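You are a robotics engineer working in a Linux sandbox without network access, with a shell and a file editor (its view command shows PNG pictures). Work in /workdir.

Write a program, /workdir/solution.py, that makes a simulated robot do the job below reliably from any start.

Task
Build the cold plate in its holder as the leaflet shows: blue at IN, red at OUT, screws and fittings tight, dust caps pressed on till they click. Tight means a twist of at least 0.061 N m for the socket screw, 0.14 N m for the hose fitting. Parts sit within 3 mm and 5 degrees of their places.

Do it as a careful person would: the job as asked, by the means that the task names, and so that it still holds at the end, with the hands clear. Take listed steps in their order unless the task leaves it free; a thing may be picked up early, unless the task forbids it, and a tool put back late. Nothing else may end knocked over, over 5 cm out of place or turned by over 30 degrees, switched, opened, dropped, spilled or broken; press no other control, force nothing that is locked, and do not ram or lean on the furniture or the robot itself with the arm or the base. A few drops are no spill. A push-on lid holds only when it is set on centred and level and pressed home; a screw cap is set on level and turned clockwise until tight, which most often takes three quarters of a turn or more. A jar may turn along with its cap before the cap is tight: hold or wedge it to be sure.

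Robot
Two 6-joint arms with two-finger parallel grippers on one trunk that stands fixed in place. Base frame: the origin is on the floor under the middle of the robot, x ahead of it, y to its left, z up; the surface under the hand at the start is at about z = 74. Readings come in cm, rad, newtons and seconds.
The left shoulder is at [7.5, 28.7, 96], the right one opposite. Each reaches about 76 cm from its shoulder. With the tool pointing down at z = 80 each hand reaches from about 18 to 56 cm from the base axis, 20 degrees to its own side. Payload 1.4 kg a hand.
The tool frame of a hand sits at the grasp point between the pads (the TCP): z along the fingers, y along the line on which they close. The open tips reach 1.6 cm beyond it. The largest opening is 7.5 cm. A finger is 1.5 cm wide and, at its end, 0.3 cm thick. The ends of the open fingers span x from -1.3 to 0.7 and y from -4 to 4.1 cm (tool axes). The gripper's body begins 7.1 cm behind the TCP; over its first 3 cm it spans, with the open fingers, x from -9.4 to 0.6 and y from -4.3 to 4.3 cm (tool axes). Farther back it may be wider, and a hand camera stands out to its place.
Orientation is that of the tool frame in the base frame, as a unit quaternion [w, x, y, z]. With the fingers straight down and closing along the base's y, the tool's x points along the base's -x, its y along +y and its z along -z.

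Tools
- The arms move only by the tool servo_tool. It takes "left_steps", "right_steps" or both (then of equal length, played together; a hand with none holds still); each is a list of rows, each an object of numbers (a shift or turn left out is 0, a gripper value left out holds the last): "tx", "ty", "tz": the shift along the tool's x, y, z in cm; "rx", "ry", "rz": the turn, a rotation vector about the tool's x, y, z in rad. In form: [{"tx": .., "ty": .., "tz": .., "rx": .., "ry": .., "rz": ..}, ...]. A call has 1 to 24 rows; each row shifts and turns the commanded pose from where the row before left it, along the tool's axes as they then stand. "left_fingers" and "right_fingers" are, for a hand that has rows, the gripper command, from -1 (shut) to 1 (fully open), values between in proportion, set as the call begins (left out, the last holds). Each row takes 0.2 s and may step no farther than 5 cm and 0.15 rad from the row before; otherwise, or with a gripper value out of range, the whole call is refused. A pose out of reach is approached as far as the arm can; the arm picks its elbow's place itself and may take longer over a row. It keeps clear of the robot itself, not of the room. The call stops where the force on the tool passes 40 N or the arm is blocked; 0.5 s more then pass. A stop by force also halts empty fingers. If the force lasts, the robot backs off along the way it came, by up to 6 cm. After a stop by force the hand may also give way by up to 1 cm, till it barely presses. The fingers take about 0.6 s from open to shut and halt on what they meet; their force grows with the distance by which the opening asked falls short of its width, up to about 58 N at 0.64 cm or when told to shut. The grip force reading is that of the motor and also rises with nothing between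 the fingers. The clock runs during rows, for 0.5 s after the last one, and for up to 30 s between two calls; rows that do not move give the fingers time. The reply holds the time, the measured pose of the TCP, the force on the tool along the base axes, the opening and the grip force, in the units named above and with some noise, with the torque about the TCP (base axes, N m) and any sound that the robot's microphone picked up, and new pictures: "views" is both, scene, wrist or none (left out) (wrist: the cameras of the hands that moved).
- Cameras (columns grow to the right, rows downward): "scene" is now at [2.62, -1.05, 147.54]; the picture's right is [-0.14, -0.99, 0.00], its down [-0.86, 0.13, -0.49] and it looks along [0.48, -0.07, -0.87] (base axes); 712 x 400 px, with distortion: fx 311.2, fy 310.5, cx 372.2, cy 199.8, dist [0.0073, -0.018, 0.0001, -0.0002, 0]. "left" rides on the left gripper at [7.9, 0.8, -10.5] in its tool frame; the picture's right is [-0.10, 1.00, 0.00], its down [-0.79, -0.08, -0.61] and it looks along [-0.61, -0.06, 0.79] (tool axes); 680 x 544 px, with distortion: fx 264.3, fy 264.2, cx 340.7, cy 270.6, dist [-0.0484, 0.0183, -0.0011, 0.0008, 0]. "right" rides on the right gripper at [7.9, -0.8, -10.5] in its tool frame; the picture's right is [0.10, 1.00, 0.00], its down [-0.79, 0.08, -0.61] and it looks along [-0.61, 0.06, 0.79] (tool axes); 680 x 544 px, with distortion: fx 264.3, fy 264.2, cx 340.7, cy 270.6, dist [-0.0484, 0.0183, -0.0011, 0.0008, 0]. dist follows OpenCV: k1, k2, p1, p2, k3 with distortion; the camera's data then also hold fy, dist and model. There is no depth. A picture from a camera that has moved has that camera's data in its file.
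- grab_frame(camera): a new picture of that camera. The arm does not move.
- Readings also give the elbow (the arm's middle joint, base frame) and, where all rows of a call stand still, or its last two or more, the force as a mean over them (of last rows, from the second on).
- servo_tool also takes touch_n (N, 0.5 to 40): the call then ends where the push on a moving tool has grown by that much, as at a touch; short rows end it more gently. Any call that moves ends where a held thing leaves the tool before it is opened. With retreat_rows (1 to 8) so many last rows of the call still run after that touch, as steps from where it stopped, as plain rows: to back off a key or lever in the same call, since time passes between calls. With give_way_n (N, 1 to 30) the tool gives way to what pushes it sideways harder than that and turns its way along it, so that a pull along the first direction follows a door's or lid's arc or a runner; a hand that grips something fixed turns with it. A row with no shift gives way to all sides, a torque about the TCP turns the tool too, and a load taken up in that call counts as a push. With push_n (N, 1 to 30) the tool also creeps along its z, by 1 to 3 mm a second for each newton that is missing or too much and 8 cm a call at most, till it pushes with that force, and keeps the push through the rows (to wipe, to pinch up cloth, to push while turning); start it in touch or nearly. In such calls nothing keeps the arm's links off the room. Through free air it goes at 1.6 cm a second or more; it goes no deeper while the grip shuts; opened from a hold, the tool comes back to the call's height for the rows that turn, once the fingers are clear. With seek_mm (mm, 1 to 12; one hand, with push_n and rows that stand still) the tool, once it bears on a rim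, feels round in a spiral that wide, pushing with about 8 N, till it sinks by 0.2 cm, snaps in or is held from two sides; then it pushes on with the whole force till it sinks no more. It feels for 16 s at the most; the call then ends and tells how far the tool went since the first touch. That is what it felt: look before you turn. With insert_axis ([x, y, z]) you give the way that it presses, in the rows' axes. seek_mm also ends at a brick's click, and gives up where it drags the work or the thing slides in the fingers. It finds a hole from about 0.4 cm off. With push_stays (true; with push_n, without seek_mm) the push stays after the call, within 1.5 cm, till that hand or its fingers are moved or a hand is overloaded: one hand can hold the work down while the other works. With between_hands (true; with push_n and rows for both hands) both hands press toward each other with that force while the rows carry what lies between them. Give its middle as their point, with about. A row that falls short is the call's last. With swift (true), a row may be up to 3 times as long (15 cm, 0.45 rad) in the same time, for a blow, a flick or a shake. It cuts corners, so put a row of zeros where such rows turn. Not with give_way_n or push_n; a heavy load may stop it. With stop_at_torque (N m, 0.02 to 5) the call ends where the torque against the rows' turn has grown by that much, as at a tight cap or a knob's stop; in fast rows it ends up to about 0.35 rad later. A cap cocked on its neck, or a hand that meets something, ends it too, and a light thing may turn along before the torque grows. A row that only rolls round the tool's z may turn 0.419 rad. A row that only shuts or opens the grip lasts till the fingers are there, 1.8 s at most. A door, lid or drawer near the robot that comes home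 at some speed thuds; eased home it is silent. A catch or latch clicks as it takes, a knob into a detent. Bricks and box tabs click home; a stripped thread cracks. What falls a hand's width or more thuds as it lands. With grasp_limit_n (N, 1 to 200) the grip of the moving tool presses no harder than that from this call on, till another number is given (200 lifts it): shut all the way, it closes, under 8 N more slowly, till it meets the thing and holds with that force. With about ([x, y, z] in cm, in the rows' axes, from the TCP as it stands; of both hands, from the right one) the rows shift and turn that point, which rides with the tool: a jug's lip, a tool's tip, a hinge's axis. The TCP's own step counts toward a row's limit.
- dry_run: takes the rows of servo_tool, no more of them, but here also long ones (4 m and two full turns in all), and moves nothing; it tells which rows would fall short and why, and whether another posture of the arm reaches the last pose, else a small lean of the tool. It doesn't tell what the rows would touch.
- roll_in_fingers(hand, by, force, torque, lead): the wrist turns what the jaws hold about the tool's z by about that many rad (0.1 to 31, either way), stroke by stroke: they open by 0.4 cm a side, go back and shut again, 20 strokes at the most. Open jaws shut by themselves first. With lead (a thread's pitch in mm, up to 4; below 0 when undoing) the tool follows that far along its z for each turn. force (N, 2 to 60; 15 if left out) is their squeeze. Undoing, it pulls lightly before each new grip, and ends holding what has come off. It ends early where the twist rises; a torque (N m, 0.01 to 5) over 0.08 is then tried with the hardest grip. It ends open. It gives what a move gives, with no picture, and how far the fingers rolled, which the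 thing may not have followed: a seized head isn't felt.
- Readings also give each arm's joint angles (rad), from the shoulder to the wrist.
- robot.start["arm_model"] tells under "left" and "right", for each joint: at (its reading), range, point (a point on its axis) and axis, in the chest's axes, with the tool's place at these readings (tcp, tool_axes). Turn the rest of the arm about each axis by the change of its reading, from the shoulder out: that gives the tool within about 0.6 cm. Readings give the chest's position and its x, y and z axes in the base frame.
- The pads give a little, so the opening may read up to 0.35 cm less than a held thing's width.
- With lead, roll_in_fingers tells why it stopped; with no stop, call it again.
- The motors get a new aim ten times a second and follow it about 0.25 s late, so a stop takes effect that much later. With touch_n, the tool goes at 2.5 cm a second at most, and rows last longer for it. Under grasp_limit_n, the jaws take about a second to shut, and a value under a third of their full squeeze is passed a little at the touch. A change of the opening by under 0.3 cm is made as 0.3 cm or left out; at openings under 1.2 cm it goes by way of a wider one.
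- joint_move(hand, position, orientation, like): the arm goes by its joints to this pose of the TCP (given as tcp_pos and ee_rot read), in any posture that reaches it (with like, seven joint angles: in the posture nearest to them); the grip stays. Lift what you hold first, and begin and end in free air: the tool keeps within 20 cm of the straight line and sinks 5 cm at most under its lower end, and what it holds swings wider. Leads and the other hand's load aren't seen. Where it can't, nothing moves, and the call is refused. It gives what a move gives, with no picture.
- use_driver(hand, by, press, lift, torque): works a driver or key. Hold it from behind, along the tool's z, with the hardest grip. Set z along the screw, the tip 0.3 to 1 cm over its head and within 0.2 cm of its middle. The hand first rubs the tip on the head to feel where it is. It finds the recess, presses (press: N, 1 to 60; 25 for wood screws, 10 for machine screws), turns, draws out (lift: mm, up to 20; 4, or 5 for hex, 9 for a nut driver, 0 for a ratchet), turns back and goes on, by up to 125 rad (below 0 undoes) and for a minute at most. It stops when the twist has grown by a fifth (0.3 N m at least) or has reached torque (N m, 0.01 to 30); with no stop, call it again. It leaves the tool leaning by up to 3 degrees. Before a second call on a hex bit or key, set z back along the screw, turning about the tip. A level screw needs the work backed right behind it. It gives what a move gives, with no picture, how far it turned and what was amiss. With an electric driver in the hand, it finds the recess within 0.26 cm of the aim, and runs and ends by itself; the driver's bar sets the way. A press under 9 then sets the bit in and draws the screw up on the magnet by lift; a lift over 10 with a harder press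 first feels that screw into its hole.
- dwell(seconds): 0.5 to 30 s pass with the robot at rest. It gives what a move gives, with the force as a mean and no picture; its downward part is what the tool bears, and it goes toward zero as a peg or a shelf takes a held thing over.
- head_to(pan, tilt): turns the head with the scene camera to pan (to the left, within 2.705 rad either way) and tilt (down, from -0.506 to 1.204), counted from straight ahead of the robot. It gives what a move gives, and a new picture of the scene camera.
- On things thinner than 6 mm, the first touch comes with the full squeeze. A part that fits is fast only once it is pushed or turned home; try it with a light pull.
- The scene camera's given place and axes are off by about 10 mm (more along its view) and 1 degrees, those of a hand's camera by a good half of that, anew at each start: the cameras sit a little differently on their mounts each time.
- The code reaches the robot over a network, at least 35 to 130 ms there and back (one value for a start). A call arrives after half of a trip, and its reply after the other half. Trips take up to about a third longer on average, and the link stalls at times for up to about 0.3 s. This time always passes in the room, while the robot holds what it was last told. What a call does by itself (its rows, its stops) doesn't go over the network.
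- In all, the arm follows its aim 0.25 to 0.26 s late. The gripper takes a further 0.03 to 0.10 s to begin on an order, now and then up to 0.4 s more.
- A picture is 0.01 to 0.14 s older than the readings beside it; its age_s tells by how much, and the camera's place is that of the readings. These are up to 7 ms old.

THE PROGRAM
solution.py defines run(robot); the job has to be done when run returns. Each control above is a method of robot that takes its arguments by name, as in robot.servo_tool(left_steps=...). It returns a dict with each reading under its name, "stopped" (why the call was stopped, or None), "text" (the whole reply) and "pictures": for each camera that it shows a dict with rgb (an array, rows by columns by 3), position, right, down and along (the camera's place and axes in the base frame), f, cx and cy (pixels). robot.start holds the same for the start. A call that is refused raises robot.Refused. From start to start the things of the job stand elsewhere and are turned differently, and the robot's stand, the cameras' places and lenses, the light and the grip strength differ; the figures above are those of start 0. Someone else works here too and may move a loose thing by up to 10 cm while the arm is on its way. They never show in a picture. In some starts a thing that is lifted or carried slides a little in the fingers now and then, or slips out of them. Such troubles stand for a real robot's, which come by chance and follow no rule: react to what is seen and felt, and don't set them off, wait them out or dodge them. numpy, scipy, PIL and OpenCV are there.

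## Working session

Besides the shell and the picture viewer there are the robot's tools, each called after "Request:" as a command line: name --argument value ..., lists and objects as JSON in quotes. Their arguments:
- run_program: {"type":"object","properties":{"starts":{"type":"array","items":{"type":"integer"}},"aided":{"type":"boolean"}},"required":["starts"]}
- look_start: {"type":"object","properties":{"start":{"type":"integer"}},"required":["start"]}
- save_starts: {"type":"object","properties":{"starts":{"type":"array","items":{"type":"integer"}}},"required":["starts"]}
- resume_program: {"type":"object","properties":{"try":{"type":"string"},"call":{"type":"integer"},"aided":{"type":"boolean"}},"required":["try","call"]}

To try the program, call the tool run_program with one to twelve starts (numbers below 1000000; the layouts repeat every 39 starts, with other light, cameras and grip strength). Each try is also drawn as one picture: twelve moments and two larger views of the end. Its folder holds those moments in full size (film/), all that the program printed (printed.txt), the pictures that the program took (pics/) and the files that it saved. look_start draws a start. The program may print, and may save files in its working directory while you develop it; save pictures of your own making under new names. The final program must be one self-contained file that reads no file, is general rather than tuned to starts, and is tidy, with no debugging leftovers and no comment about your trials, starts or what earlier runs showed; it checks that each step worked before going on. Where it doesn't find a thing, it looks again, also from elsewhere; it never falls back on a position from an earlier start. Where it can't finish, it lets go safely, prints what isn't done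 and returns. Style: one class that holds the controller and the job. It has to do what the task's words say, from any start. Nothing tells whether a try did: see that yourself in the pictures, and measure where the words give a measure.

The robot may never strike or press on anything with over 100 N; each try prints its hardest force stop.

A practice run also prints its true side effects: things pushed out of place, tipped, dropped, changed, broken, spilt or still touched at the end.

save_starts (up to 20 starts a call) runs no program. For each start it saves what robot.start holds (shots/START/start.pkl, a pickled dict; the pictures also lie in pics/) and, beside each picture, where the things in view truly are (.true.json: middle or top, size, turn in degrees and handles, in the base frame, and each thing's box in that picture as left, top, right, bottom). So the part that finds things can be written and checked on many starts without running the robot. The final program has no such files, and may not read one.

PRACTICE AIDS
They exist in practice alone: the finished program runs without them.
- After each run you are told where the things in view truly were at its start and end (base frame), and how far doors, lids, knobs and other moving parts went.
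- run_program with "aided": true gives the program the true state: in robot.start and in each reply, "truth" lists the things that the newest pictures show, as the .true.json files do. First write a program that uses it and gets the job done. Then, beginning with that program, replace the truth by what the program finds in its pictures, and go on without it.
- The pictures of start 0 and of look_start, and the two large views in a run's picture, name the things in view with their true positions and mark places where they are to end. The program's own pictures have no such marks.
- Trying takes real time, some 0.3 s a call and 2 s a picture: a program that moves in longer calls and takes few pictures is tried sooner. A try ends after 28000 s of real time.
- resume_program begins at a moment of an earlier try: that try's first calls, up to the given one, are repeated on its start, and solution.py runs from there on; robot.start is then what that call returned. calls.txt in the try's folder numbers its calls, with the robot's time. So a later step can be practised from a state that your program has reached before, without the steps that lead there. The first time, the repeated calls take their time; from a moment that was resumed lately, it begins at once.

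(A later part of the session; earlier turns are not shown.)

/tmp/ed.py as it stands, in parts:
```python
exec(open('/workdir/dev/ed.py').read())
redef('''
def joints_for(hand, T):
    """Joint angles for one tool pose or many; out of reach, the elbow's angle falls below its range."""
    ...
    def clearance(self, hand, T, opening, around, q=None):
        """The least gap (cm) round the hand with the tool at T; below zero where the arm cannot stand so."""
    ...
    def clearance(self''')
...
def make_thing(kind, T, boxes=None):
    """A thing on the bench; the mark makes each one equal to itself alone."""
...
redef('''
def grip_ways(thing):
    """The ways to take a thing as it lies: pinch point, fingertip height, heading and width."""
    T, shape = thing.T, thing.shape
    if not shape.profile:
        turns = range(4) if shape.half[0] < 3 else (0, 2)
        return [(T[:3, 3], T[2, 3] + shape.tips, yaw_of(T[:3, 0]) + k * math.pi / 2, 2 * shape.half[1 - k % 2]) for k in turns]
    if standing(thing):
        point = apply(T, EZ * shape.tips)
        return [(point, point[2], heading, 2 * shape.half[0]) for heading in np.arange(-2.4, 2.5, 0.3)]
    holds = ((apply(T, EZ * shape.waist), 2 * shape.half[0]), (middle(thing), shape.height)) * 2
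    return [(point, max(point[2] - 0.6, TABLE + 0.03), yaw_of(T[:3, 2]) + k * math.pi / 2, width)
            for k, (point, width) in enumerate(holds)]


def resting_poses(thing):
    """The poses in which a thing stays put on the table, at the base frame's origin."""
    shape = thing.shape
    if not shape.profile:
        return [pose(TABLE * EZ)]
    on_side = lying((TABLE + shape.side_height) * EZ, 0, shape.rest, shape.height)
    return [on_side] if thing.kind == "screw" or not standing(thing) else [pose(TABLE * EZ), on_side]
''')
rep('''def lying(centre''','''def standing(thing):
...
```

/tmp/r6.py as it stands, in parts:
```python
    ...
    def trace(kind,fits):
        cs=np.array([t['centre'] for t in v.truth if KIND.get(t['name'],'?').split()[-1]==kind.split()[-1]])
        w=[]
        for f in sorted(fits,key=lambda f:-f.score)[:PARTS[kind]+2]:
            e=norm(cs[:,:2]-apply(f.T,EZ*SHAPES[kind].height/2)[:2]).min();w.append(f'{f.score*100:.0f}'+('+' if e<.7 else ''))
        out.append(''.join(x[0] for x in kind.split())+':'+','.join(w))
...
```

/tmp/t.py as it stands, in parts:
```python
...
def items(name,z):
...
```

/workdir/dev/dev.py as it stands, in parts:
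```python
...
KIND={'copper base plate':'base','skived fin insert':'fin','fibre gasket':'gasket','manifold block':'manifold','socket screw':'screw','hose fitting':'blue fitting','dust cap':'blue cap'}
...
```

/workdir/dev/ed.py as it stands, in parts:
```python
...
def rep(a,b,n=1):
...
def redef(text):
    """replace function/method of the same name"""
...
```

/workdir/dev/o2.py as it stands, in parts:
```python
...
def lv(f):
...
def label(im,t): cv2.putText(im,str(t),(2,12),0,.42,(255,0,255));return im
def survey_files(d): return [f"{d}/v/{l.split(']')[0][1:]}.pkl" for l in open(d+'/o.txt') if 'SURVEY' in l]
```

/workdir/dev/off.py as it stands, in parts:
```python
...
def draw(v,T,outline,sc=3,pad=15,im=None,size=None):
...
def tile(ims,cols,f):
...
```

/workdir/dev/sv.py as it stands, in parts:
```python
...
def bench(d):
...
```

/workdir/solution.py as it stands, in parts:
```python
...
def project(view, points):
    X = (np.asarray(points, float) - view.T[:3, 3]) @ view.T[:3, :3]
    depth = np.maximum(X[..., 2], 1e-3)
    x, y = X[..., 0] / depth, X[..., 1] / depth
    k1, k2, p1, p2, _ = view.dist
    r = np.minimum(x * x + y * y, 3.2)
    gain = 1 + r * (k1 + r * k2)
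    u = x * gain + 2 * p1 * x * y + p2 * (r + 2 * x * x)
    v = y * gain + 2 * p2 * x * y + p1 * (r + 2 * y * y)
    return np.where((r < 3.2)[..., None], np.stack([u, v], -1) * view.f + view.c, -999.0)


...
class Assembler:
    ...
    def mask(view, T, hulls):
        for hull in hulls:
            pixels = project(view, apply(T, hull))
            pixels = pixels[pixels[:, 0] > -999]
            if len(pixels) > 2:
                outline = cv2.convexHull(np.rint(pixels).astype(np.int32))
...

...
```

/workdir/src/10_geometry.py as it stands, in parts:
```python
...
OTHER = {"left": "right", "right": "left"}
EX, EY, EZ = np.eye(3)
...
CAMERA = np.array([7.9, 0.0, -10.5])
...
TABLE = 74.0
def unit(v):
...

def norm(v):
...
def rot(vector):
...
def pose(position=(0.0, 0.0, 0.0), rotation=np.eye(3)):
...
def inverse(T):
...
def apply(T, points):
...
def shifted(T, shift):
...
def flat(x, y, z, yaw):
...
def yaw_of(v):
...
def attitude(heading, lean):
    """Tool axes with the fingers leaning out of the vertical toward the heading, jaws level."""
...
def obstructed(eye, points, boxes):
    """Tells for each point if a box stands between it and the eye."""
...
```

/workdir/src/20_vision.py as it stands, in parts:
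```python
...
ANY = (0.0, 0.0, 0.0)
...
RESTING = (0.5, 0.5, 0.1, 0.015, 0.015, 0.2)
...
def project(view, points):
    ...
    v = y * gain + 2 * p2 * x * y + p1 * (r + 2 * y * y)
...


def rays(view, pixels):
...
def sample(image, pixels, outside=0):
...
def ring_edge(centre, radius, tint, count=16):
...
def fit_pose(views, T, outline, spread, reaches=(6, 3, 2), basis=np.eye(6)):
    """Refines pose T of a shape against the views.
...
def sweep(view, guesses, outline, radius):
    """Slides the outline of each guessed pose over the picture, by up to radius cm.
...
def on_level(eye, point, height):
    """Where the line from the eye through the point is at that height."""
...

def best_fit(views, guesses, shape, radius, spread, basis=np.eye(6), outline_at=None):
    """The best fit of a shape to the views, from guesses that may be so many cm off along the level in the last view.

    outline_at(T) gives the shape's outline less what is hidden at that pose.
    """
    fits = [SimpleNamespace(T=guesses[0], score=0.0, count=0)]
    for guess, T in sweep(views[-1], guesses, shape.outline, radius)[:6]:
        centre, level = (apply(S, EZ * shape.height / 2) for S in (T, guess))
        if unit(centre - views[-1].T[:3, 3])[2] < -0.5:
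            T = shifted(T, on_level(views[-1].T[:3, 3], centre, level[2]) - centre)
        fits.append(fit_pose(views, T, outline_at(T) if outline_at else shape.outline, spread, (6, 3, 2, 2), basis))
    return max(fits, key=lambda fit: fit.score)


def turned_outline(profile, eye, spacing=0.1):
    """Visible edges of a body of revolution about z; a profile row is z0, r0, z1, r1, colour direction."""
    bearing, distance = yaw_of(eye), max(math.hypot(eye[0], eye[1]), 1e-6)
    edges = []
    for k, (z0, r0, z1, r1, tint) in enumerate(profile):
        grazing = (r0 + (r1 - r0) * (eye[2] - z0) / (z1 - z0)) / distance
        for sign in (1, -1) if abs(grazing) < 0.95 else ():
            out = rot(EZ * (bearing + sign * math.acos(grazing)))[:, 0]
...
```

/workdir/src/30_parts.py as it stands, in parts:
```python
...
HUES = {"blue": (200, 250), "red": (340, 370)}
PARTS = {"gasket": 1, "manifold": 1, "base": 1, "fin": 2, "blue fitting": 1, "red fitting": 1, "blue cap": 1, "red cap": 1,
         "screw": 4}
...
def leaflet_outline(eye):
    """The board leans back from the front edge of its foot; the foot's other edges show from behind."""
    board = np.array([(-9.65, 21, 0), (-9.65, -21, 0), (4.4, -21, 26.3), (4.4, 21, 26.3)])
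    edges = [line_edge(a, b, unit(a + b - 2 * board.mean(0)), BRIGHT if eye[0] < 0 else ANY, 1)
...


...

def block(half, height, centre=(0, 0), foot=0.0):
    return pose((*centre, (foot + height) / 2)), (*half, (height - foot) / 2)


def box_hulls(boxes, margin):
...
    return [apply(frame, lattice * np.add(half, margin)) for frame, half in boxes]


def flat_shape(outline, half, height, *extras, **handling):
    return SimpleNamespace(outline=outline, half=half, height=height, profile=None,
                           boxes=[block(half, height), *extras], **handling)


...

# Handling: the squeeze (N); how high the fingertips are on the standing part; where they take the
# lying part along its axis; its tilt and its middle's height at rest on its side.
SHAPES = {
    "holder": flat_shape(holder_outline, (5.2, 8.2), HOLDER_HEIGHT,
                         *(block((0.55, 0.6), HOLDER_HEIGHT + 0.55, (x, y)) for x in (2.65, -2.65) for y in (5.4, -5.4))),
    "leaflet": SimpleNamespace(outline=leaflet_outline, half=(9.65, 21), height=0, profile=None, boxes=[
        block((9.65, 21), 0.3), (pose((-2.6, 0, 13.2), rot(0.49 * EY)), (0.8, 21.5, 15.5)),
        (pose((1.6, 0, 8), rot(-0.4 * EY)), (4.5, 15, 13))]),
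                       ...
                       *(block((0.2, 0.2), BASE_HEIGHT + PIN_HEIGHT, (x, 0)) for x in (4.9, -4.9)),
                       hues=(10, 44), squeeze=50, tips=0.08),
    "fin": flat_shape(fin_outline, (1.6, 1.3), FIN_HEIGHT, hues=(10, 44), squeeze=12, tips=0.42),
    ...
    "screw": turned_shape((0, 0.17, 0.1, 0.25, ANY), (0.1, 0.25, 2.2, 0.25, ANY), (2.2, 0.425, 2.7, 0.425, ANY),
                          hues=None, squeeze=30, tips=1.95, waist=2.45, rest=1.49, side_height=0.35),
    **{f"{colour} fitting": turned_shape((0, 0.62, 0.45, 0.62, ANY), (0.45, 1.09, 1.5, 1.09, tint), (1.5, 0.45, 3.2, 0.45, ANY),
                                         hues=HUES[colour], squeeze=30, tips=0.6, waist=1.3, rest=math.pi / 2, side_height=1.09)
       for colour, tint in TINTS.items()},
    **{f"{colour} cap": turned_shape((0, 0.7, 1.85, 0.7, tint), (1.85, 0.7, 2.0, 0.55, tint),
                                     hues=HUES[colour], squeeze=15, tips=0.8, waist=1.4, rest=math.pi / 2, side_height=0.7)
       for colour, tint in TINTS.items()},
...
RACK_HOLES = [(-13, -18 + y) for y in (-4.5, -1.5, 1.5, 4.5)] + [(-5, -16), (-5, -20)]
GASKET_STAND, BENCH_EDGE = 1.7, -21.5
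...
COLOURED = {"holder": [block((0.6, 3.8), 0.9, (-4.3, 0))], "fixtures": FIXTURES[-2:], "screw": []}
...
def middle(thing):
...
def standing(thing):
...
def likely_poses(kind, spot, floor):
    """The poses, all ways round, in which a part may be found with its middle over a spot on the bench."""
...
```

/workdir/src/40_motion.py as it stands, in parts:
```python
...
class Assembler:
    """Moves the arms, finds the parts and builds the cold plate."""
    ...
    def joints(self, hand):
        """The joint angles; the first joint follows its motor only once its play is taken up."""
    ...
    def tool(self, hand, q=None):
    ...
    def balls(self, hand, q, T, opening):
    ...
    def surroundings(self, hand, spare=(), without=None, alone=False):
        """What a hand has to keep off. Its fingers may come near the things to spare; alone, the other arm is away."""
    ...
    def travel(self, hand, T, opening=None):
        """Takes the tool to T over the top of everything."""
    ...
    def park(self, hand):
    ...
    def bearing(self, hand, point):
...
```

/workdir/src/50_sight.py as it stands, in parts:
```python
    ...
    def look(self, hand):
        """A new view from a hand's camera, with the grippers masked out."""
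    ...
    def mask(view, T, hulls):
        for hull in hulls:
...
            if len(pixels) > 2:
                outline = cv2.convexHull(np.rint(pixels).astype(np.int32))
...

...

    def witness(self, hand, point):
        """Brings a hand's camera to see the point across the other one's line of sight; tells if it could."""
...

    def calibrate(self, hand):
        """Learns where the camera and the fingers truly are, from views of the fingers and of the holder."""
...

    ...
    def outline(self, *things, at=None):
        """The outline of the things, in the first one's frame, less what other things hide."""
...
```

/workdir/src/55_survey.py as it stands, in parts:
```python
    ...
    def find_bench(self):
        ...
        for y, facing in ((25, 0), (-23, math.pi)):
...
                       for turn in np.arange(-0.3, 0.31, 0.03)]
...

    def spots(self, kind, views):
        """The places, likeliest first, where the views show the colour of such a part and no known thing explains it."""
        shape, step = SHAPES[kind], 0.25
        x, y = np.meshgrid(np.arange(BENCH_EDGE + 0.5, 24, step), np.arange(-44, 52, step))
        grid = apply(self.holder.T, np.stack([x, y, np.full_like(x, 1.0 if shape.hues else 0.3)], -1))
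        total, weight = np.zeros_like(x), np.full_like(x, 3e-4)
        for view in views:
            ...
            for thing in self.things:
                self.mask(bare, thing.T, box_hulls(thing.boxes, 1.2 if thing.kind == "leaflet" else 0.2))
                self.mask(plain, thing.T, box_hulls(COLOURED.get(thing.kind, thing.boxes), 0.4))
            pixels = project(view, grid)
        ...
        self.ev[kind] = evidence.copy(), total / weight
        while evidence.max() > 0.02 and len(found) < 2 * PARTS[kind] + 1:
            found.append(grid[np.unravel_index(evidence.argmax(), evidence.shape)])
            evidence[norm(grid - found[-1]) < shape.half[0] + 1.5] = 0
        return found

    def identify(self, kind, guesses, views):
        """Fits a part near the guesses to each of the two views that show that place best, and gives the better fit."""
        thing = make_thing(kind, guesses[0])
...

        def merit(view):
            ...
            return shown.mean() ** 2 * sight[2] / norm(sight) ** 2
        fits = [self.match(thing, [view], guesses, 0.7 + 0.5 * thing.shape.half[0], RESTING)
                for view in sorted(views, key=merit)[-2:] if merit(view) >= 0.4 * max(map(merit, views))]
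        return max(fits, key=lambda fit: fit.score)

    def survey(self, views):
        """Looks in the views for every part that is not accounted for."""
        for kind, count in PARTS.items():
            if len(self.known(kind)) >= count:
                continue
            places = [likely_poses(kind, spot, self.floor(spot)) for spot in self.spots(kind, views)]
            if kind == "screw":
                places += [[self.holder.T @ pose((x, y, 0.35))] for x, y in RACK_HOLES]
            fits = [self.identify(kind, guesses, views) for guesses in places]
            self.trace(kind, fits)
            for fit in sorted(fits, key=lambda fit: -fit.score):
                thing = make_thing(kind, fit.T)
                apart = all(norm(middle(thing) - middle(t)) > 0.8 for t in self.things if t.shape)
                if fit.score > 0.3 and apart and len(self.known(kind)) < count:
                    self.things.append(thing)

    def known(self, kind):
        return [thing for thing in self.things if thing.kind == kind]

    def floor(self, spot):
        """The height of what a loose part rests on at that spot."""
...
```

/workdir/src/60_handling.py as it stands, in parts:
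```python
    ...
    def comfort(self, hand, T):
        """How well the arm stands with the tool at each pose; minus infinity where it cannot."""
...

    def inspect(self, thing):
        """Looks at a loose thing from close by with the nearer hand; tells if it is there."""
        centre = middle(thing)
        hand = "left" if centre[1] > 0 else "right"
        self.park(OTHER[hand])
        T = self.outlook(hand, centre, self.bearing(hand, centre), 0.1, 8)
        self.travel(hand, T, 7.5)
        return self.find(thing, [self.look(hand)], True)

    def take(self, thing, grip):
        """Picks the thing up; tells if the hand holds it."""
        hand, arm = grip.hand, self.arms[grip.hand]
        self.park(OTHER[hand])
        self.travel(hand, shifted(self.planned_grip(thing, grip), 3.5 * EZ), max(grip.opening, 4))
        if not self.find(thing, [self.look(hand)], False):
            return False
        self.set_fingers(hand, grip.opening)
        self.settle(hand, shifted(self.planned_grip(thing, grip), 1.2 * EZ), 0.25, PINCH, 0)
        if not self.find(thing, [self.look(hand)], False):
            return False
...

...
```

View /tmp/a.png

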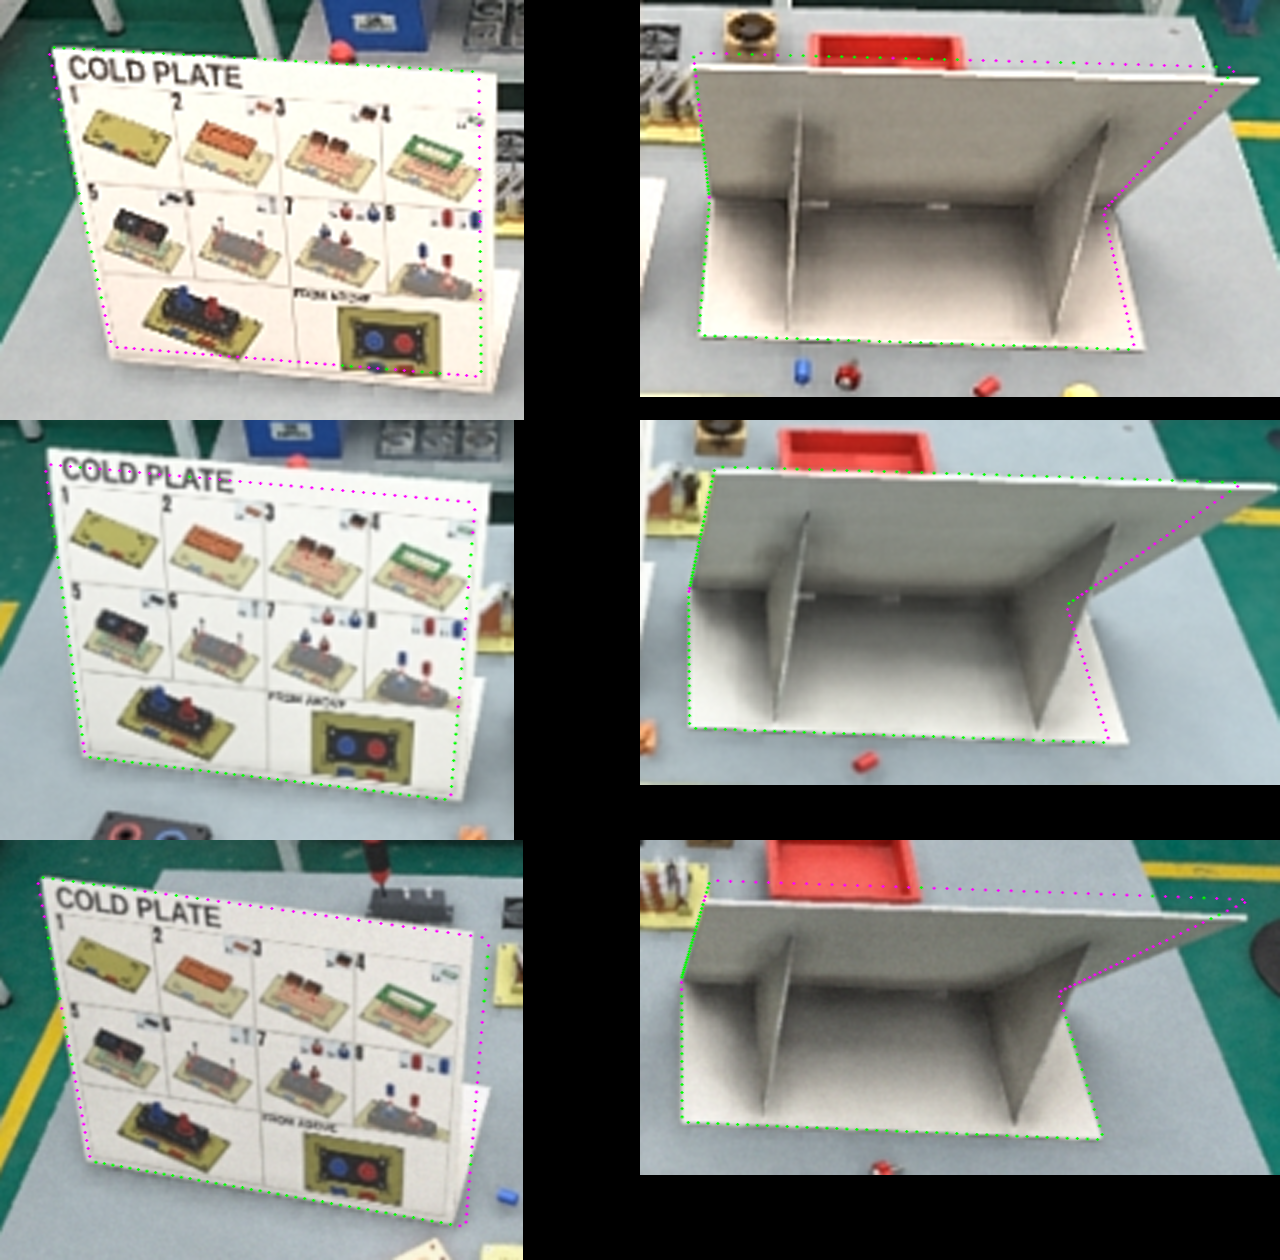

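```bash
cd /workdir && python - <<'EOF'
exec(open('/workdir/dev/ed.py').read())
s=open('/workdir/src/55_survey.py').read()
i=s.index("            guesses = [fit.T @ flat(x, y, 0, facing");j=s.index("\n    def spots")
s=s[:i]+'''            guesses = [fit.T @ flat(x, y, z, facing + turn) for x in (18, 27) for z in (-2.5, 0, 2.5)
                       for turn in np.arange(-0.3, 0.31, 0.03)]
            T = best_fit(views, guesses, SHAPES["leaflet"], 10, (2, 2, 2, 0.02, 0.02, 0.1)).T
            self.things.append(make_thing("leaflet", flat(*on_level(views[0].T[:3, 3], T[:3, 3], TABLE), yaw_of(T[:3, 0]))))
'''+s[j:]
open('/workdir/src/55_survey.py','w').write(s)
rep("(3.85, -21, 26.5), (3.85, 21, 26.5)","(4.4, -21, 26.3), (4.4, 21, 26.3)")
rep("(pose((-2.9, 0, 13.25), rot(0.47 * EY)), (0.6, 21.3, 15.2))","(pose((-2.6, 0, 13.2), rot(0.49 * EY)), (0.8, 21.5, 15.5))")
rep("return np.where((r < 3.2)[..., None], np.stack([u, v], -1) * view.f + view.c, -999.0)","return np.clip(np.stack([u, v], -1) * view.f + view.c, -9999, 9999)")
rep('''            pixels = project(view, apply(T, hull))
            pixels = pixels[pixels[:, 0] > -999]
''','''            points = apply(T, hull)
            pixels = project(view, points[(points - view.T[:3, 3]) @ view.T[:3, 2] > 1])
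''')
rep('''    signs = np.array(list(itertools.product((1, -1), repeat=3)))
    return [apply(frame, signs *''','''    lattice = np.array(list(itertools.product((1, 0.5, 0, -0.5, -1), repeat=3)))
    return [apply(frame, lattice *''')
rep("def corners(","def box_hulls(");rep("corners(thing.boxes","box_hulls(thing.boxes");rep("corners(COLOURED","box_hulls(COLOURED")
rep("hues=(10, 52)","hues=(10, 44)",2)
rep("np.arange(BENCH_EDGE + 0.5, 26, step), np.arange(-48, 56, step)","np.arange(BENCH_EDGE + 0.5, 24, step), np.arange(-44, 52, step)")
rep("box_hulls(thing.boxes, 0.15)",'box_hulls(thing.boxes, 1.2 if thing.kind == "leaflet" else 0.2)')
rep("np.full_like(x, 1e-4)","np.full_like(x, 3e-4)")
EOF
python /tmp/r6.py 0 > /tmp/a.txt 2>&1 & python /tmp/r6.py 1 > /tmp/b.txt 2>&1; wait; cat /tmp/a.txt /tmp/b.txt
```

```text
41 L0.7 g:95+,50,28 m:72+,24,21 b:96+,95+,26 f:88+,88+,49,40 bf:82+,58,43 rf:74+,60,51 bc:87+,75+,46 rc:96+,92+,64+ s:80+,80+,80+,80+,69+,69+ 16
45 L0.2 g:93+,51,27 m:87+,19,11 b:94+,94+,25 f:90+,84+,46,34 bf:79+,47,32 rf:81+,49,39 bc:98+,98+,24 rc:97+,67,60 s:86,84+,84+,80+,79+,69+ 15
54  g:96+,43,28 m:96+,16,14 b:98+,56,29 f:95+,81+,49,29 bf:78+,55,31 rf:80+,56,50 bc:99+,59+,46+ rc:98+,72,46 s:77+,76+,76,74+,72+,61 15
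59 L0.8 g:94+,54,27 m:91+,15,13 b:94+,38,21 f:97+,97+,65+,64 bf:81+,59,51 rf:76+,55,53 bc:97+,95+,64 rc:97+,97+,68 s:88+,88+,80+,80+,79+,76 15
64  g:96+,53,27 m:97+,21,16 b:97+,60,23 f:90+,89+,65,56 bf:80+,59,40 rf:76,58,56 bc:94+,53+ rc:94+,29+,12 s:86+,85+,78+,78,77+,76+ 15
72  g:95+,42,30 m:94+,22,17 b:94+,61,39 f:92+,90+,71,26 bf:77+,60+,48 rf:82+,62+,55 bc:92+ rc:95+,89+,42 s:85+,85+,77+,76,72+,69+ 14
42 L1.4 g:94+,51,28 m:88+,24,10 b:97+,56,37 f:94+,94+,94+,46 bf:73+,62,42 rf:78+,41,37 bc:93+,92+,67 rc:88+,78+,31 s:87+,86+,67+,65+,61+,60 16
49  g:96+,52,28 m:96+,22,18 b:97+,50,46 f:96+,89+,50,32 bf:79+,79+,54 rf:86+,46,44 bc:95+,66+,66 rc:94+,64+,34 s:77,74+,70+,69+,69+,61+ 16
55  g:96+,53,27 m:92+,27,16 b:94+,36,33 f:96+,92+,88+,54 bf:73+,61,50 rf:78,66,56 bc:97+,75+,51 rc:97+,94+,25 s:81+,81+,79+,76+,70,70+ 15
62  g:96+,43,28 m:94+,33,17 b:95+,94+,49 f:98+,93+,49,24 bf:71+,53,31 rf:79+,54,53 bc:95+,27 rc:97+,96+,26 s:81,77+,75+,75+,73+,72+ 14
68 L0.4 g:94+,54,30 m:96+,21,15 b:93+,50,21 f:90+,88+,48,38 bf:83+,55,53 rf:80+,59+,45 bc:99+,72,37 rc:98+,49,42 s:84,81+,80+,79,79+,78+ 15
75  g:97+,44,23 m:96+,27,23 b:97+,38,28 f:96+,93+,75,35 bf:81+,59,50 rf:85+,55,50 bc:88+,84+,49 rc:80+ s:86+,85+,81+,80+,78+,77+ 14
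```

```bash
cd /workdir && cat > /tmp/r9.py <<'EOF'
exec(open('/workdir/dev/sv.py').read())
ims=[]
for n in sys.argv[2:]:
    d='/workdir/runs/038_start'+n;s,v,H=bench(d);F=pose(H)@inverse(s.holder.T)
    for t in s.things:t.T=F@t.T
    def match(thing,views,*a):
        f=Assembler.match(s,thing,views,*a);f.view=views[-1];f.thing=thing;return f
    s.match=match
    def trace(kind,fits):
        if kind not in('screw','red fitting'):return
        cs=np.array([t['centre'] for t in v.truth if KIND.get(t['name'],'?').split()[-1]==kind.split()[-1]]);done=[]
        for f in sorted(fits,key=lambda f:-f.score):
            c=apply(f.T,EZ*SHAPES[kind].height/2)
            if any(norm(c-x)<.8 for x in done) or len(done)>=(7 if kind=='screw' else 1):continue
            done.append(c);e=norm(cs[:,:2]-c[:2]).min();ev=s.ev[kind][0];ij=np.clip(((c-H)[:2]-(-21,-44))*4,0,np.array(ev.shape)-1).astype(int)
            ims.append(label(draw(f.view,f.T,s.outline(f.thing,at=f.T),size=(200,170),pad=10),f'{n} {f.score:.2f} n{f.count} e{e:.1f} ev{ev[tuple(ij)]:.2f}'))
    s.trace=trace;s.survey([lv(f) for f in survey_files(d)])
tile(ims,8,sys.argv[1])
EOF
python /tmp/r9.py /tmp/a1.png 55 64 68 & python /tmp/r9.py /tmp/a2.png 45 49 75; wait; python -c "
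import cv2,numpy as np
a,b=cv2.imread('/tmp/a1.png'),cv2.imread('/tmp/a2.png');w=min(a.shape[1],b.shape[1]);cv2.imwrite('/tmp/a.png',np.vstack([a[:,:w],b[:,:w]]))"
```

```text
(no output)
```

View /tmp/a.png

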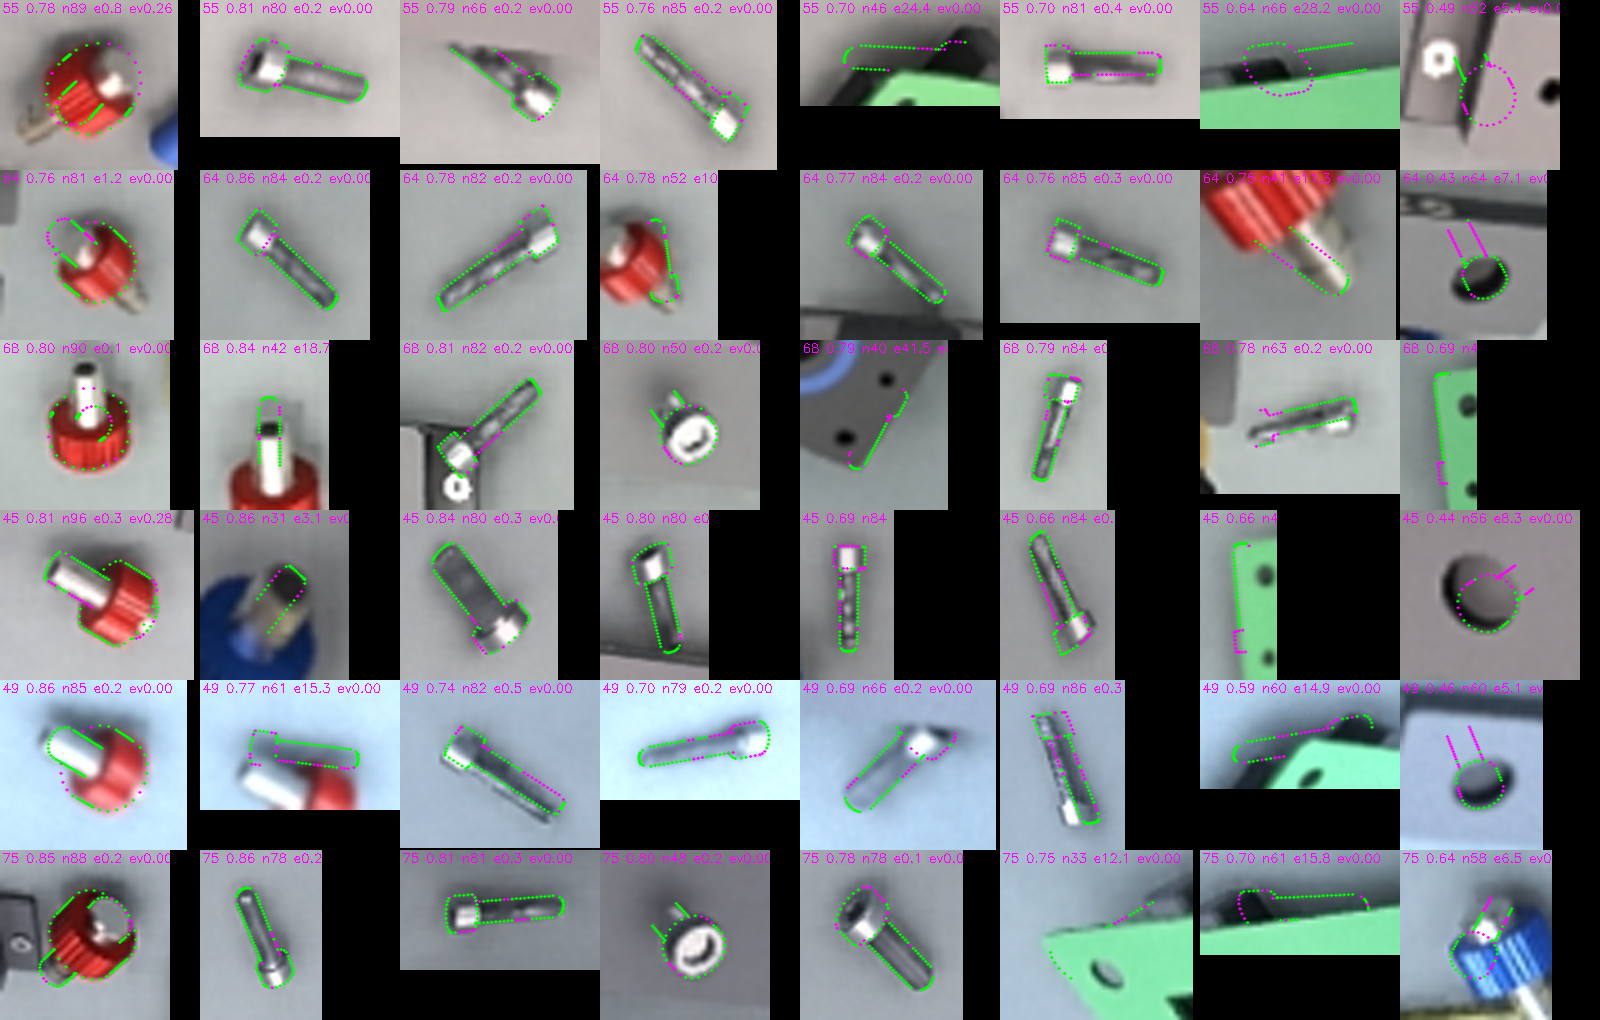

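```bash
cd /workdir && cp -r src /tmp/src_bak2 && python - <<'EOF'
exec(open('/workdir/dev/ed.py').read())
redef('''
def best_fit(views, guesses, shape, radius, spread, basis=np.eye(6), outline_at=None):
    """The best fit of a shape to the views, from guesses that may be so many cm off along the level.

    outline_at(T) gives the shape's outline less what is hidden at that pose.
    """
    fits = [SimpleNamespace(T=guesses[0], score=0.0, count=0, sign=0.0)]
    for view in views:
        for guess, T in sweep(view, guesses, shape.outline, radius)[:6]:
            centre, level = (apply(S, EZ * shape.height / 2) for S in (T, guess))
            if unit(centre - view.T[:3, 3])[2] < -0.5:
                T = shifted(T, on_level(view.T[:3, 3], centre, level[2]) - centre)
            outline = outline_at(T) if outline_at else shape.outline
            fit = fit_pose(views, T, outline, spread, (6, 3, 2, 2), basis)
            if len(views) > 1:
                singles = [fit_pose([v], fit.T, outline, (0.07,) * 3, (3, 2), np.eye(6)[:, :3]) for v in views]
                fit.score = sum(one.score * one.count for one in singles) / max(sum(one.count for one in singles), 1)
            fit.sign = np.mean([shape.telltale(v, fit.T) for v in views]) if shape.telltale else 0.0
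            fits.append(fit)
    return max(fits, key=lambda fit: fit.score + 0.2 * fit.sign)
''')
rep('''def block(half''','''def brightness(view, T, points):
    return sample(view.image, project(view, apply(T, points))).max(1)


def screw_telltale(view, T):
    """From -1 to 1, how well the picture bears out the way round that a screw lies: its head shines."""
    head, tip = (np.percentile(brightness(view, T, box_hulls([block((0.3, 0.3), z + 0.4, foot=z)], 0)[0]), 90) for z in (2.25, 0.1))
    return np.clip(3 * (head - tip) / (head + tip + 0.05), -1, 1)


def cap_telltale(view, T):
    """From -1 to 1, how well the picture bears out the way round that a cap lies: its mouth is dark."""
    facing = unit(apply(inverse(T), view.T[:3, 3]) - EZ)[2]
    inner, rim = (np.median(brightness(view, T, ring_edge(2 * EZ * (facing > 0), r, ANY)[:, :3])) for r in (0.2, 0.56))
    return np.clip(8 * (inner / (rim + 0.01) - 0.8), -1, 1) * np.clip(2.5 * facing, -1, 1) ** 3


def block(half''')
rep("height=height, profile=None,\n","height=height, profile=None, telltale=None,\n")
rep("height=0, profile=None, boxes","height=0, profile=None, telltale=None, boxes")
rep("hues=None, squeeze=30, tips=1.95, waist=2.45, rest=1.49, side_height=0.35)","hues=None, telltale=screw_telltale, squeeze=30, tips=1.95, waists=(2.45, 1.4, 0.6),\n                          rest=1.49, side_height=0.33)")
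rep("hues=HUES[colour], squeeze=30, tips=0.6, waist=1.3, rest","hues=HUES[colour], telltale=None, squeeze=30, tips=1.9, waists=(2.55, 1.0),\n                                         rest")
rep("hues=HUES[colour], squeeze=15, tips=0.8, waist=1.4, rest","hues=HUES[colour], telltale=cap_telltale, squeeze=15, tips=0.9, waists=(1.45,),\n                                     rest")
rep('''# Handling: the squeeze (N); how high the fingertips are on the standing part; where they take the
# lying part along its axis; its tilt and its middle's height at rest on its side.''','''# Handling: the squeeze (N); how high the fingertips are on the standing part; where along its axis they
# take the lying part, the best place first; its tilt and its middle's height at rest on its side.''')
redef('''
def grip_ways(thing):
    """The ways to take a thing as it lies. Those with a flaw will only do for laying it elsewhere."""
    T, shape = thing.T, thing.shape
    if shape.profile:
        widths = [2 * next(r for _, r, top, _, _ in shape.profile if top > z) for z in shape.waists]
        if standing(thing):
            point = apply(T, EZ * shape.waists[0])
            return [SimpleNamespace(point=point, tips=point[2] + shape.tips - shape.waists[0], heading=heading,
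                                    width=widths[0], flaw=0, skew=0) for heading in np.arange(-2.4, 2.5, 0.3)]
        along = yaw_of(T[:3, 2])
        floor = T[2, 3] + min(z * T[2, 2] - r * norm(T[2, :2]) for row in shape.profile for z, r in (row[:2], row[2:4]))
        holds = [(apply(T, EZ * z), 0, width, 0.2 * k) for k, (z, width) in enumerate(zip(shape.waists, widths))]
        holds = [(point, max(point[2] - depth, floor), turn, width, flaw + 2 * (0.55 - depth)) for depth in (0.55, 0.2)
                 for point, turn, width, flaw in holds + [(middle(thing), 1, shape.height, 0.6)]]
    else:
        along, tips = yaw_of(T[:3, 0]), T[2, 3] + shape.tips
        holds = [(T[:3, 3], tips, turn, 2 * shape.half[1 - turn], 0) for turn in (0, 1) if shape.half[1 - turn] < 3]
    return [SimpleNamespace(point=point, tips=tips, heading=along + (turn + back) * math.pi / 2 + skew, width=width,
                            flaw=flaw + 6 * abs(skew), skew=abs(skew))
            for point, tips, turn, width, flaw in holds for back in (0, 2) for skew in (0, 0.18, -0.18, 0.36, -0.36)]
''')
s=open('/workdir/src/50_sight.py').read()
i=s.index("    def witness(");j=s.index("    def calibrate(")
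s=s[:i]+'''    def vantage(self, hand, point, wish, distance, subject=None):
        """Takes a hand's camera to where it sees the point, along the line of sight that wish rates best; tells if it could."""
        around = self.surroundings(hand)
        boxes = [(t.T @ frame, half) for t in self.things if t is not subject for frame, half in t.boxes]
        options = itertools.product(self.bearing(hand, point) + np.arange(-1.2, 1.3, 0.3), np.arange(-0.5, 1, 0.15),
                                    ((-0.2, 0), (-0.45, 0), (-0.3, 0.55), (-0.3, -0.55)), (1, 1.2, 1.5))
        sights, poses = zip(*((attitude(heading, lean) @ unit((*ray, 1)) * distance * stretch, pose(point, attitude(heading, lean)))
                              for heading, lean, ray, stretch in options))
        sights, poses = np.array(sights), np.array(poses) @ pose(-CAMERA)
        poses[:, :3, 3] -= sights
        merits = (wish(unit(sights)) - norm(sights) / distance + 0.25 * self.comfort(hand, poses)
                  - 0.06 * norm(joints_for(hand, poses) - self.joints(hand)))
        for k in np.argsort(-merits)[:np.isfinite(merits).sum()]:
            line = point - np.outer(np.arange(2, norm(sights[k])), unit(sights[k]))
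            if (np.all(norm(line[:, None] - around.balls[:, :3]) > around.balls[:, 3] + 0.8)
                    and obstructed(point - sights[k], ring_edge(point + 0.2 * EZ, 0.6, ANY, 6)[:, :3], boxes).mean() < 0.4
                    and self.clearance(hand, poses[k], 7.5, around) > 2):
                self.travel(hand, poses[k], 7.5)
                return True
        return False

    def witness(self, hand, point):
        """Brings a hand's camera to see the point across the other one's line of sight; tells if it could."""
        other = self.tool(OTHER[hand])
        return self.vantage(hand, point, lambda rays: 1.5 * np.abs(rays @ other[:3, 1]) - 2 * np.maximum(rays[:, 2] + 0.5, 0),
                            17, self.arms[OTHER[hand]].held)

'''+s[j:]
open('/workdir/src/50_sight.py','w').write(s)
redef('''
    def find(self, thing, view):
        """Refines where a loose thing lies; tells if it is still there."""
        fit = self.match(thing, [view], [thing.T], 0.4, (0.12, 0.12, 0.12, 0.01, 0.01, 0.05))
        if fit.score > 0.4:
            thing.T = fit.T
        return fit.score > 0.4
''')
rep("self.find(thing, [self.look(hand)], False)","self.find(thing, self.look(hand))",2)
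redef('''
    def inspect(self, thing):
        """Measures how a loose thing lies, in two close views from the nearer hand; tells if it is there."""
        centre, shape = middle(thing), thing.shape
        hand = "left" if centre[1] > 0 else "right"
        self.park(OTHER[hand])
        if not self.vantage(hand, centre, lambda rays: -2 * rays[:, 2], 15.5 + 0.7 * shape.half[0], thing):
            return False
        views = [self.look(hand)]
        guesses = [thing.T] + likely_poses(thing.kind, centre, self.floor(centre))
        axis, first = self.match(thing, views, guesses, 1.5, RESTING).T[:3, 2], unit(centre - views[0].T[:3, 3])
        if self.vantage(hand, centre, lambda rays: (4 * np.minimum(norm(rays - first), 0.6) - rays[:, 2]
                                                    + 2 * np.minimum(np.abs(rays @ axis), 0.55)), 16 + shape.half[0], thing):
            views.append(self.look(hand))
        fit = self.match(thing, views, guesses, 1.5, (0.5, 0.5, 0.3, 0.06, 0.06, 0.2))
        if fit.score > 0.45:
            thing.T = fit.T
        return fit.score > 0.45
''')
rep('''        fits = [self.match(thing, [view], guesses, 0.7 + 0.5 * thing.shape.half[0], RESTING)
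                for view in sorted(views, key=merit)[-2:] if merit(view) >= 0.4 * max(map(merit, views))]
        return max(fits, key=lambda fit: fit.score)
''','''        best = [view for view in sorted(views, key=merit)[-2:] if merit(view) >= 0.4 * max(map(merit, views))]
        return self.match(thing, best, guesses, 0.7 + 0.5 * thing.shape.half[0], RESTING)
''')
rep("to each of the two views that show that place best, and gives the better fit.","to the two views that show that place best.")
rep('''        while evidence.max() > 0.02 and len(found) < 2 * PARTS[kind] + 1:
            found.append(grid[np.unravel_index(evidence.argmax(), evidence.shape)])
            evidence[norm(grid - found[-1]) < shape.half[0] + 1.5] = 0
''','''        while evidence.max() > 0.06 and len(found) < PARTS[kind] + 2:
            found.append((evidence.max(), grid[np.unravel_index(evidence.argmax(), evidence.shape)]))
            evidence[norm(grid - found[-1][1]) < shape.half[0] + 1.7] = 0
''')
rep('''"""The places, likeliest first, where the views show the colour of such a part and no known thing explains it."""''','''"""How strongly, and where, the views show the colour of such a part with no known thing to explain it."""''')
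redef('''
    def survey(self, views):
        """Looks in the views for every part that is not accounted for."""
        for kind, count in PARTS.items():
            if len(self.known(kind)) >= count:
                continue
            places = [(evidence, likely_poses(kind, spot, self.floor(spot))) for evidence, spot in self.spots(kind, views)]
            if kind == "screw":
                places += [(0.15, [self.holder.T @ pose((x, y, 0.35))]) for x, y in RACK_HOLES]
            fits = [self.identify(kind, guesses, views) for _, guesses in places]
            for fit, (evidence, _) in zip(fits, places):
                fit.ev, fit.raw = evidence, fit.score
                fit.score += 1.5 * min(evidence - 0.3, 0) + 0.1 * fit.sign
            self.trace(kind, fits)
            for fit in sorted(fits, key=lambda fit: -fit.score):
                thing = make_thing(kind, fit.T)
                apart = all(norm(middle(thing) - middle(t)) > 0.8 for t in self.things if t.shape)
                if fit.score > 0.35 and apart and len(self.known(kind)) < count:
                    self.things.append(thing)
''')
EOF
sed -i "s/w.append(f'{f.score\*100:.0f}'+/w.append(f'{f.score*100:.0f}'+(f'e{f.ev*100:.0f}' if kind=='screw' else '')+/; s/\[:PARTS\[kind\]+2\]/[:PARTS[kind]+1+(kind=='screw')]/" /tmp/r6.py
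python /tmp/r6.py 0 > /tmp/a.txt 2>&1 & python /tmp/r6.py 1 > /tmp/b.txt 2>&1; wait; cat /tmp/a.txt /tmp/b.txt; cp /tmp/r6.py dev/sv_all.py
```

```text
41 L0.7 g:93+,36 m:46+,-6 b:88+,44+ f:85+,80+,10 bf:64+,45 rf:59+,38 bc:66+ rc:80+,9 s:76e49+,69e40+,69e25+,66e53+,64e46+,56e23+ 17
45 L0.2 g:90+,32 m:55+,-19 b:83+,21 f:74+,72+,-4 bf:72+,36 rf:78+,34 bc:93+,-12 rc:66+ s:76e43+,63e47+,63e43+,60e52+,44e18+,40e23 15
54  g:91+,13 m:36+,-20 b:97+,45 f:95+,74+,23 bf:71+,36 rf:56+,38 bc:49+,-7 rc:67+,-14 s:77e34+,77e43+,65e49+,43e16,26e14,22e12 15
59 L0.8 g:85+,45 m:61+,-11 b:92+,21 f:88+,63+,24+ bf:65+,35 rf:59+,34 bc:65+,19 rc:64+,24+ s:95e34+,76e56+,66e49+,62e52+,59e20+,51e27+ 15
64  g:88+,45 m:35+,-19 b:91+,26 f:89+,75+,12 bf:64+,59 rf:77+,50 bc:60+,43 rc:97+,42 s:67e45+,67e47+,66e45+,63e54+,49e53,35e50 18
72  g:94+,30 m:64+,-17 b:90+,21 f:86+,78+,3 bf:77+,33+ rf:53+,37 bc:70+ rc:62+ s:67e53+,65e39+,65e37+,60e67+,58e51,54e22 16
42 L1.4 g:86+,42 m:60+,-19 b:93+,40 f:85+,83+,22+ bf:62+,44 rf:65+,30 bc:89+ rc:59+ s:90e45+,78e43+,78e22+,63e39+,54e23+,39e19+ 15
49  g:92+,32 m:77+,-15 b:86+,42 f:78+,70+,30 bf:76+,50+ rf:64+,28 bc:80+,17+ rc:58+ s:67e32+,65e42+,59e40+,58e40+,30e14,24e14+ 17
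55  g:90+,65+ m:68+,-8 b:88+,22 f:92+,89+,18+ bf:55+,39 rf:56,50 bc:86+ rc:84+ s:81e41+,73e39+,70e42+,67e59+,51e21,42e24+ 15
62  g:96+,35 m:70+,-14 b:85+,80+ f:86+,86+,20 bf:51+,41 rf:62+,38 bc:94+ rc:96+ s:73e37,71e51+,67e40+,60e59+,59e41+,53e26+ 15
68 L0.4 g:92+,46 m:34+,-12 b:88+,26 f:87+,82+,13+ bf:77+,41 rf:73+,34 bc:86+,45 rc:92+,51 s:76e59+,76e56+,53e44,53e15+,48e60,45e36 18
75  g:93+,32 m:70+,-6 b:92+,23 f:87+,81+,25 bf:69+,48 rf:76+,2 bc:61+,15 rc:47+ s:79e54+,77e59+,74e44+,71e34+,49e15+,43e23 14
```

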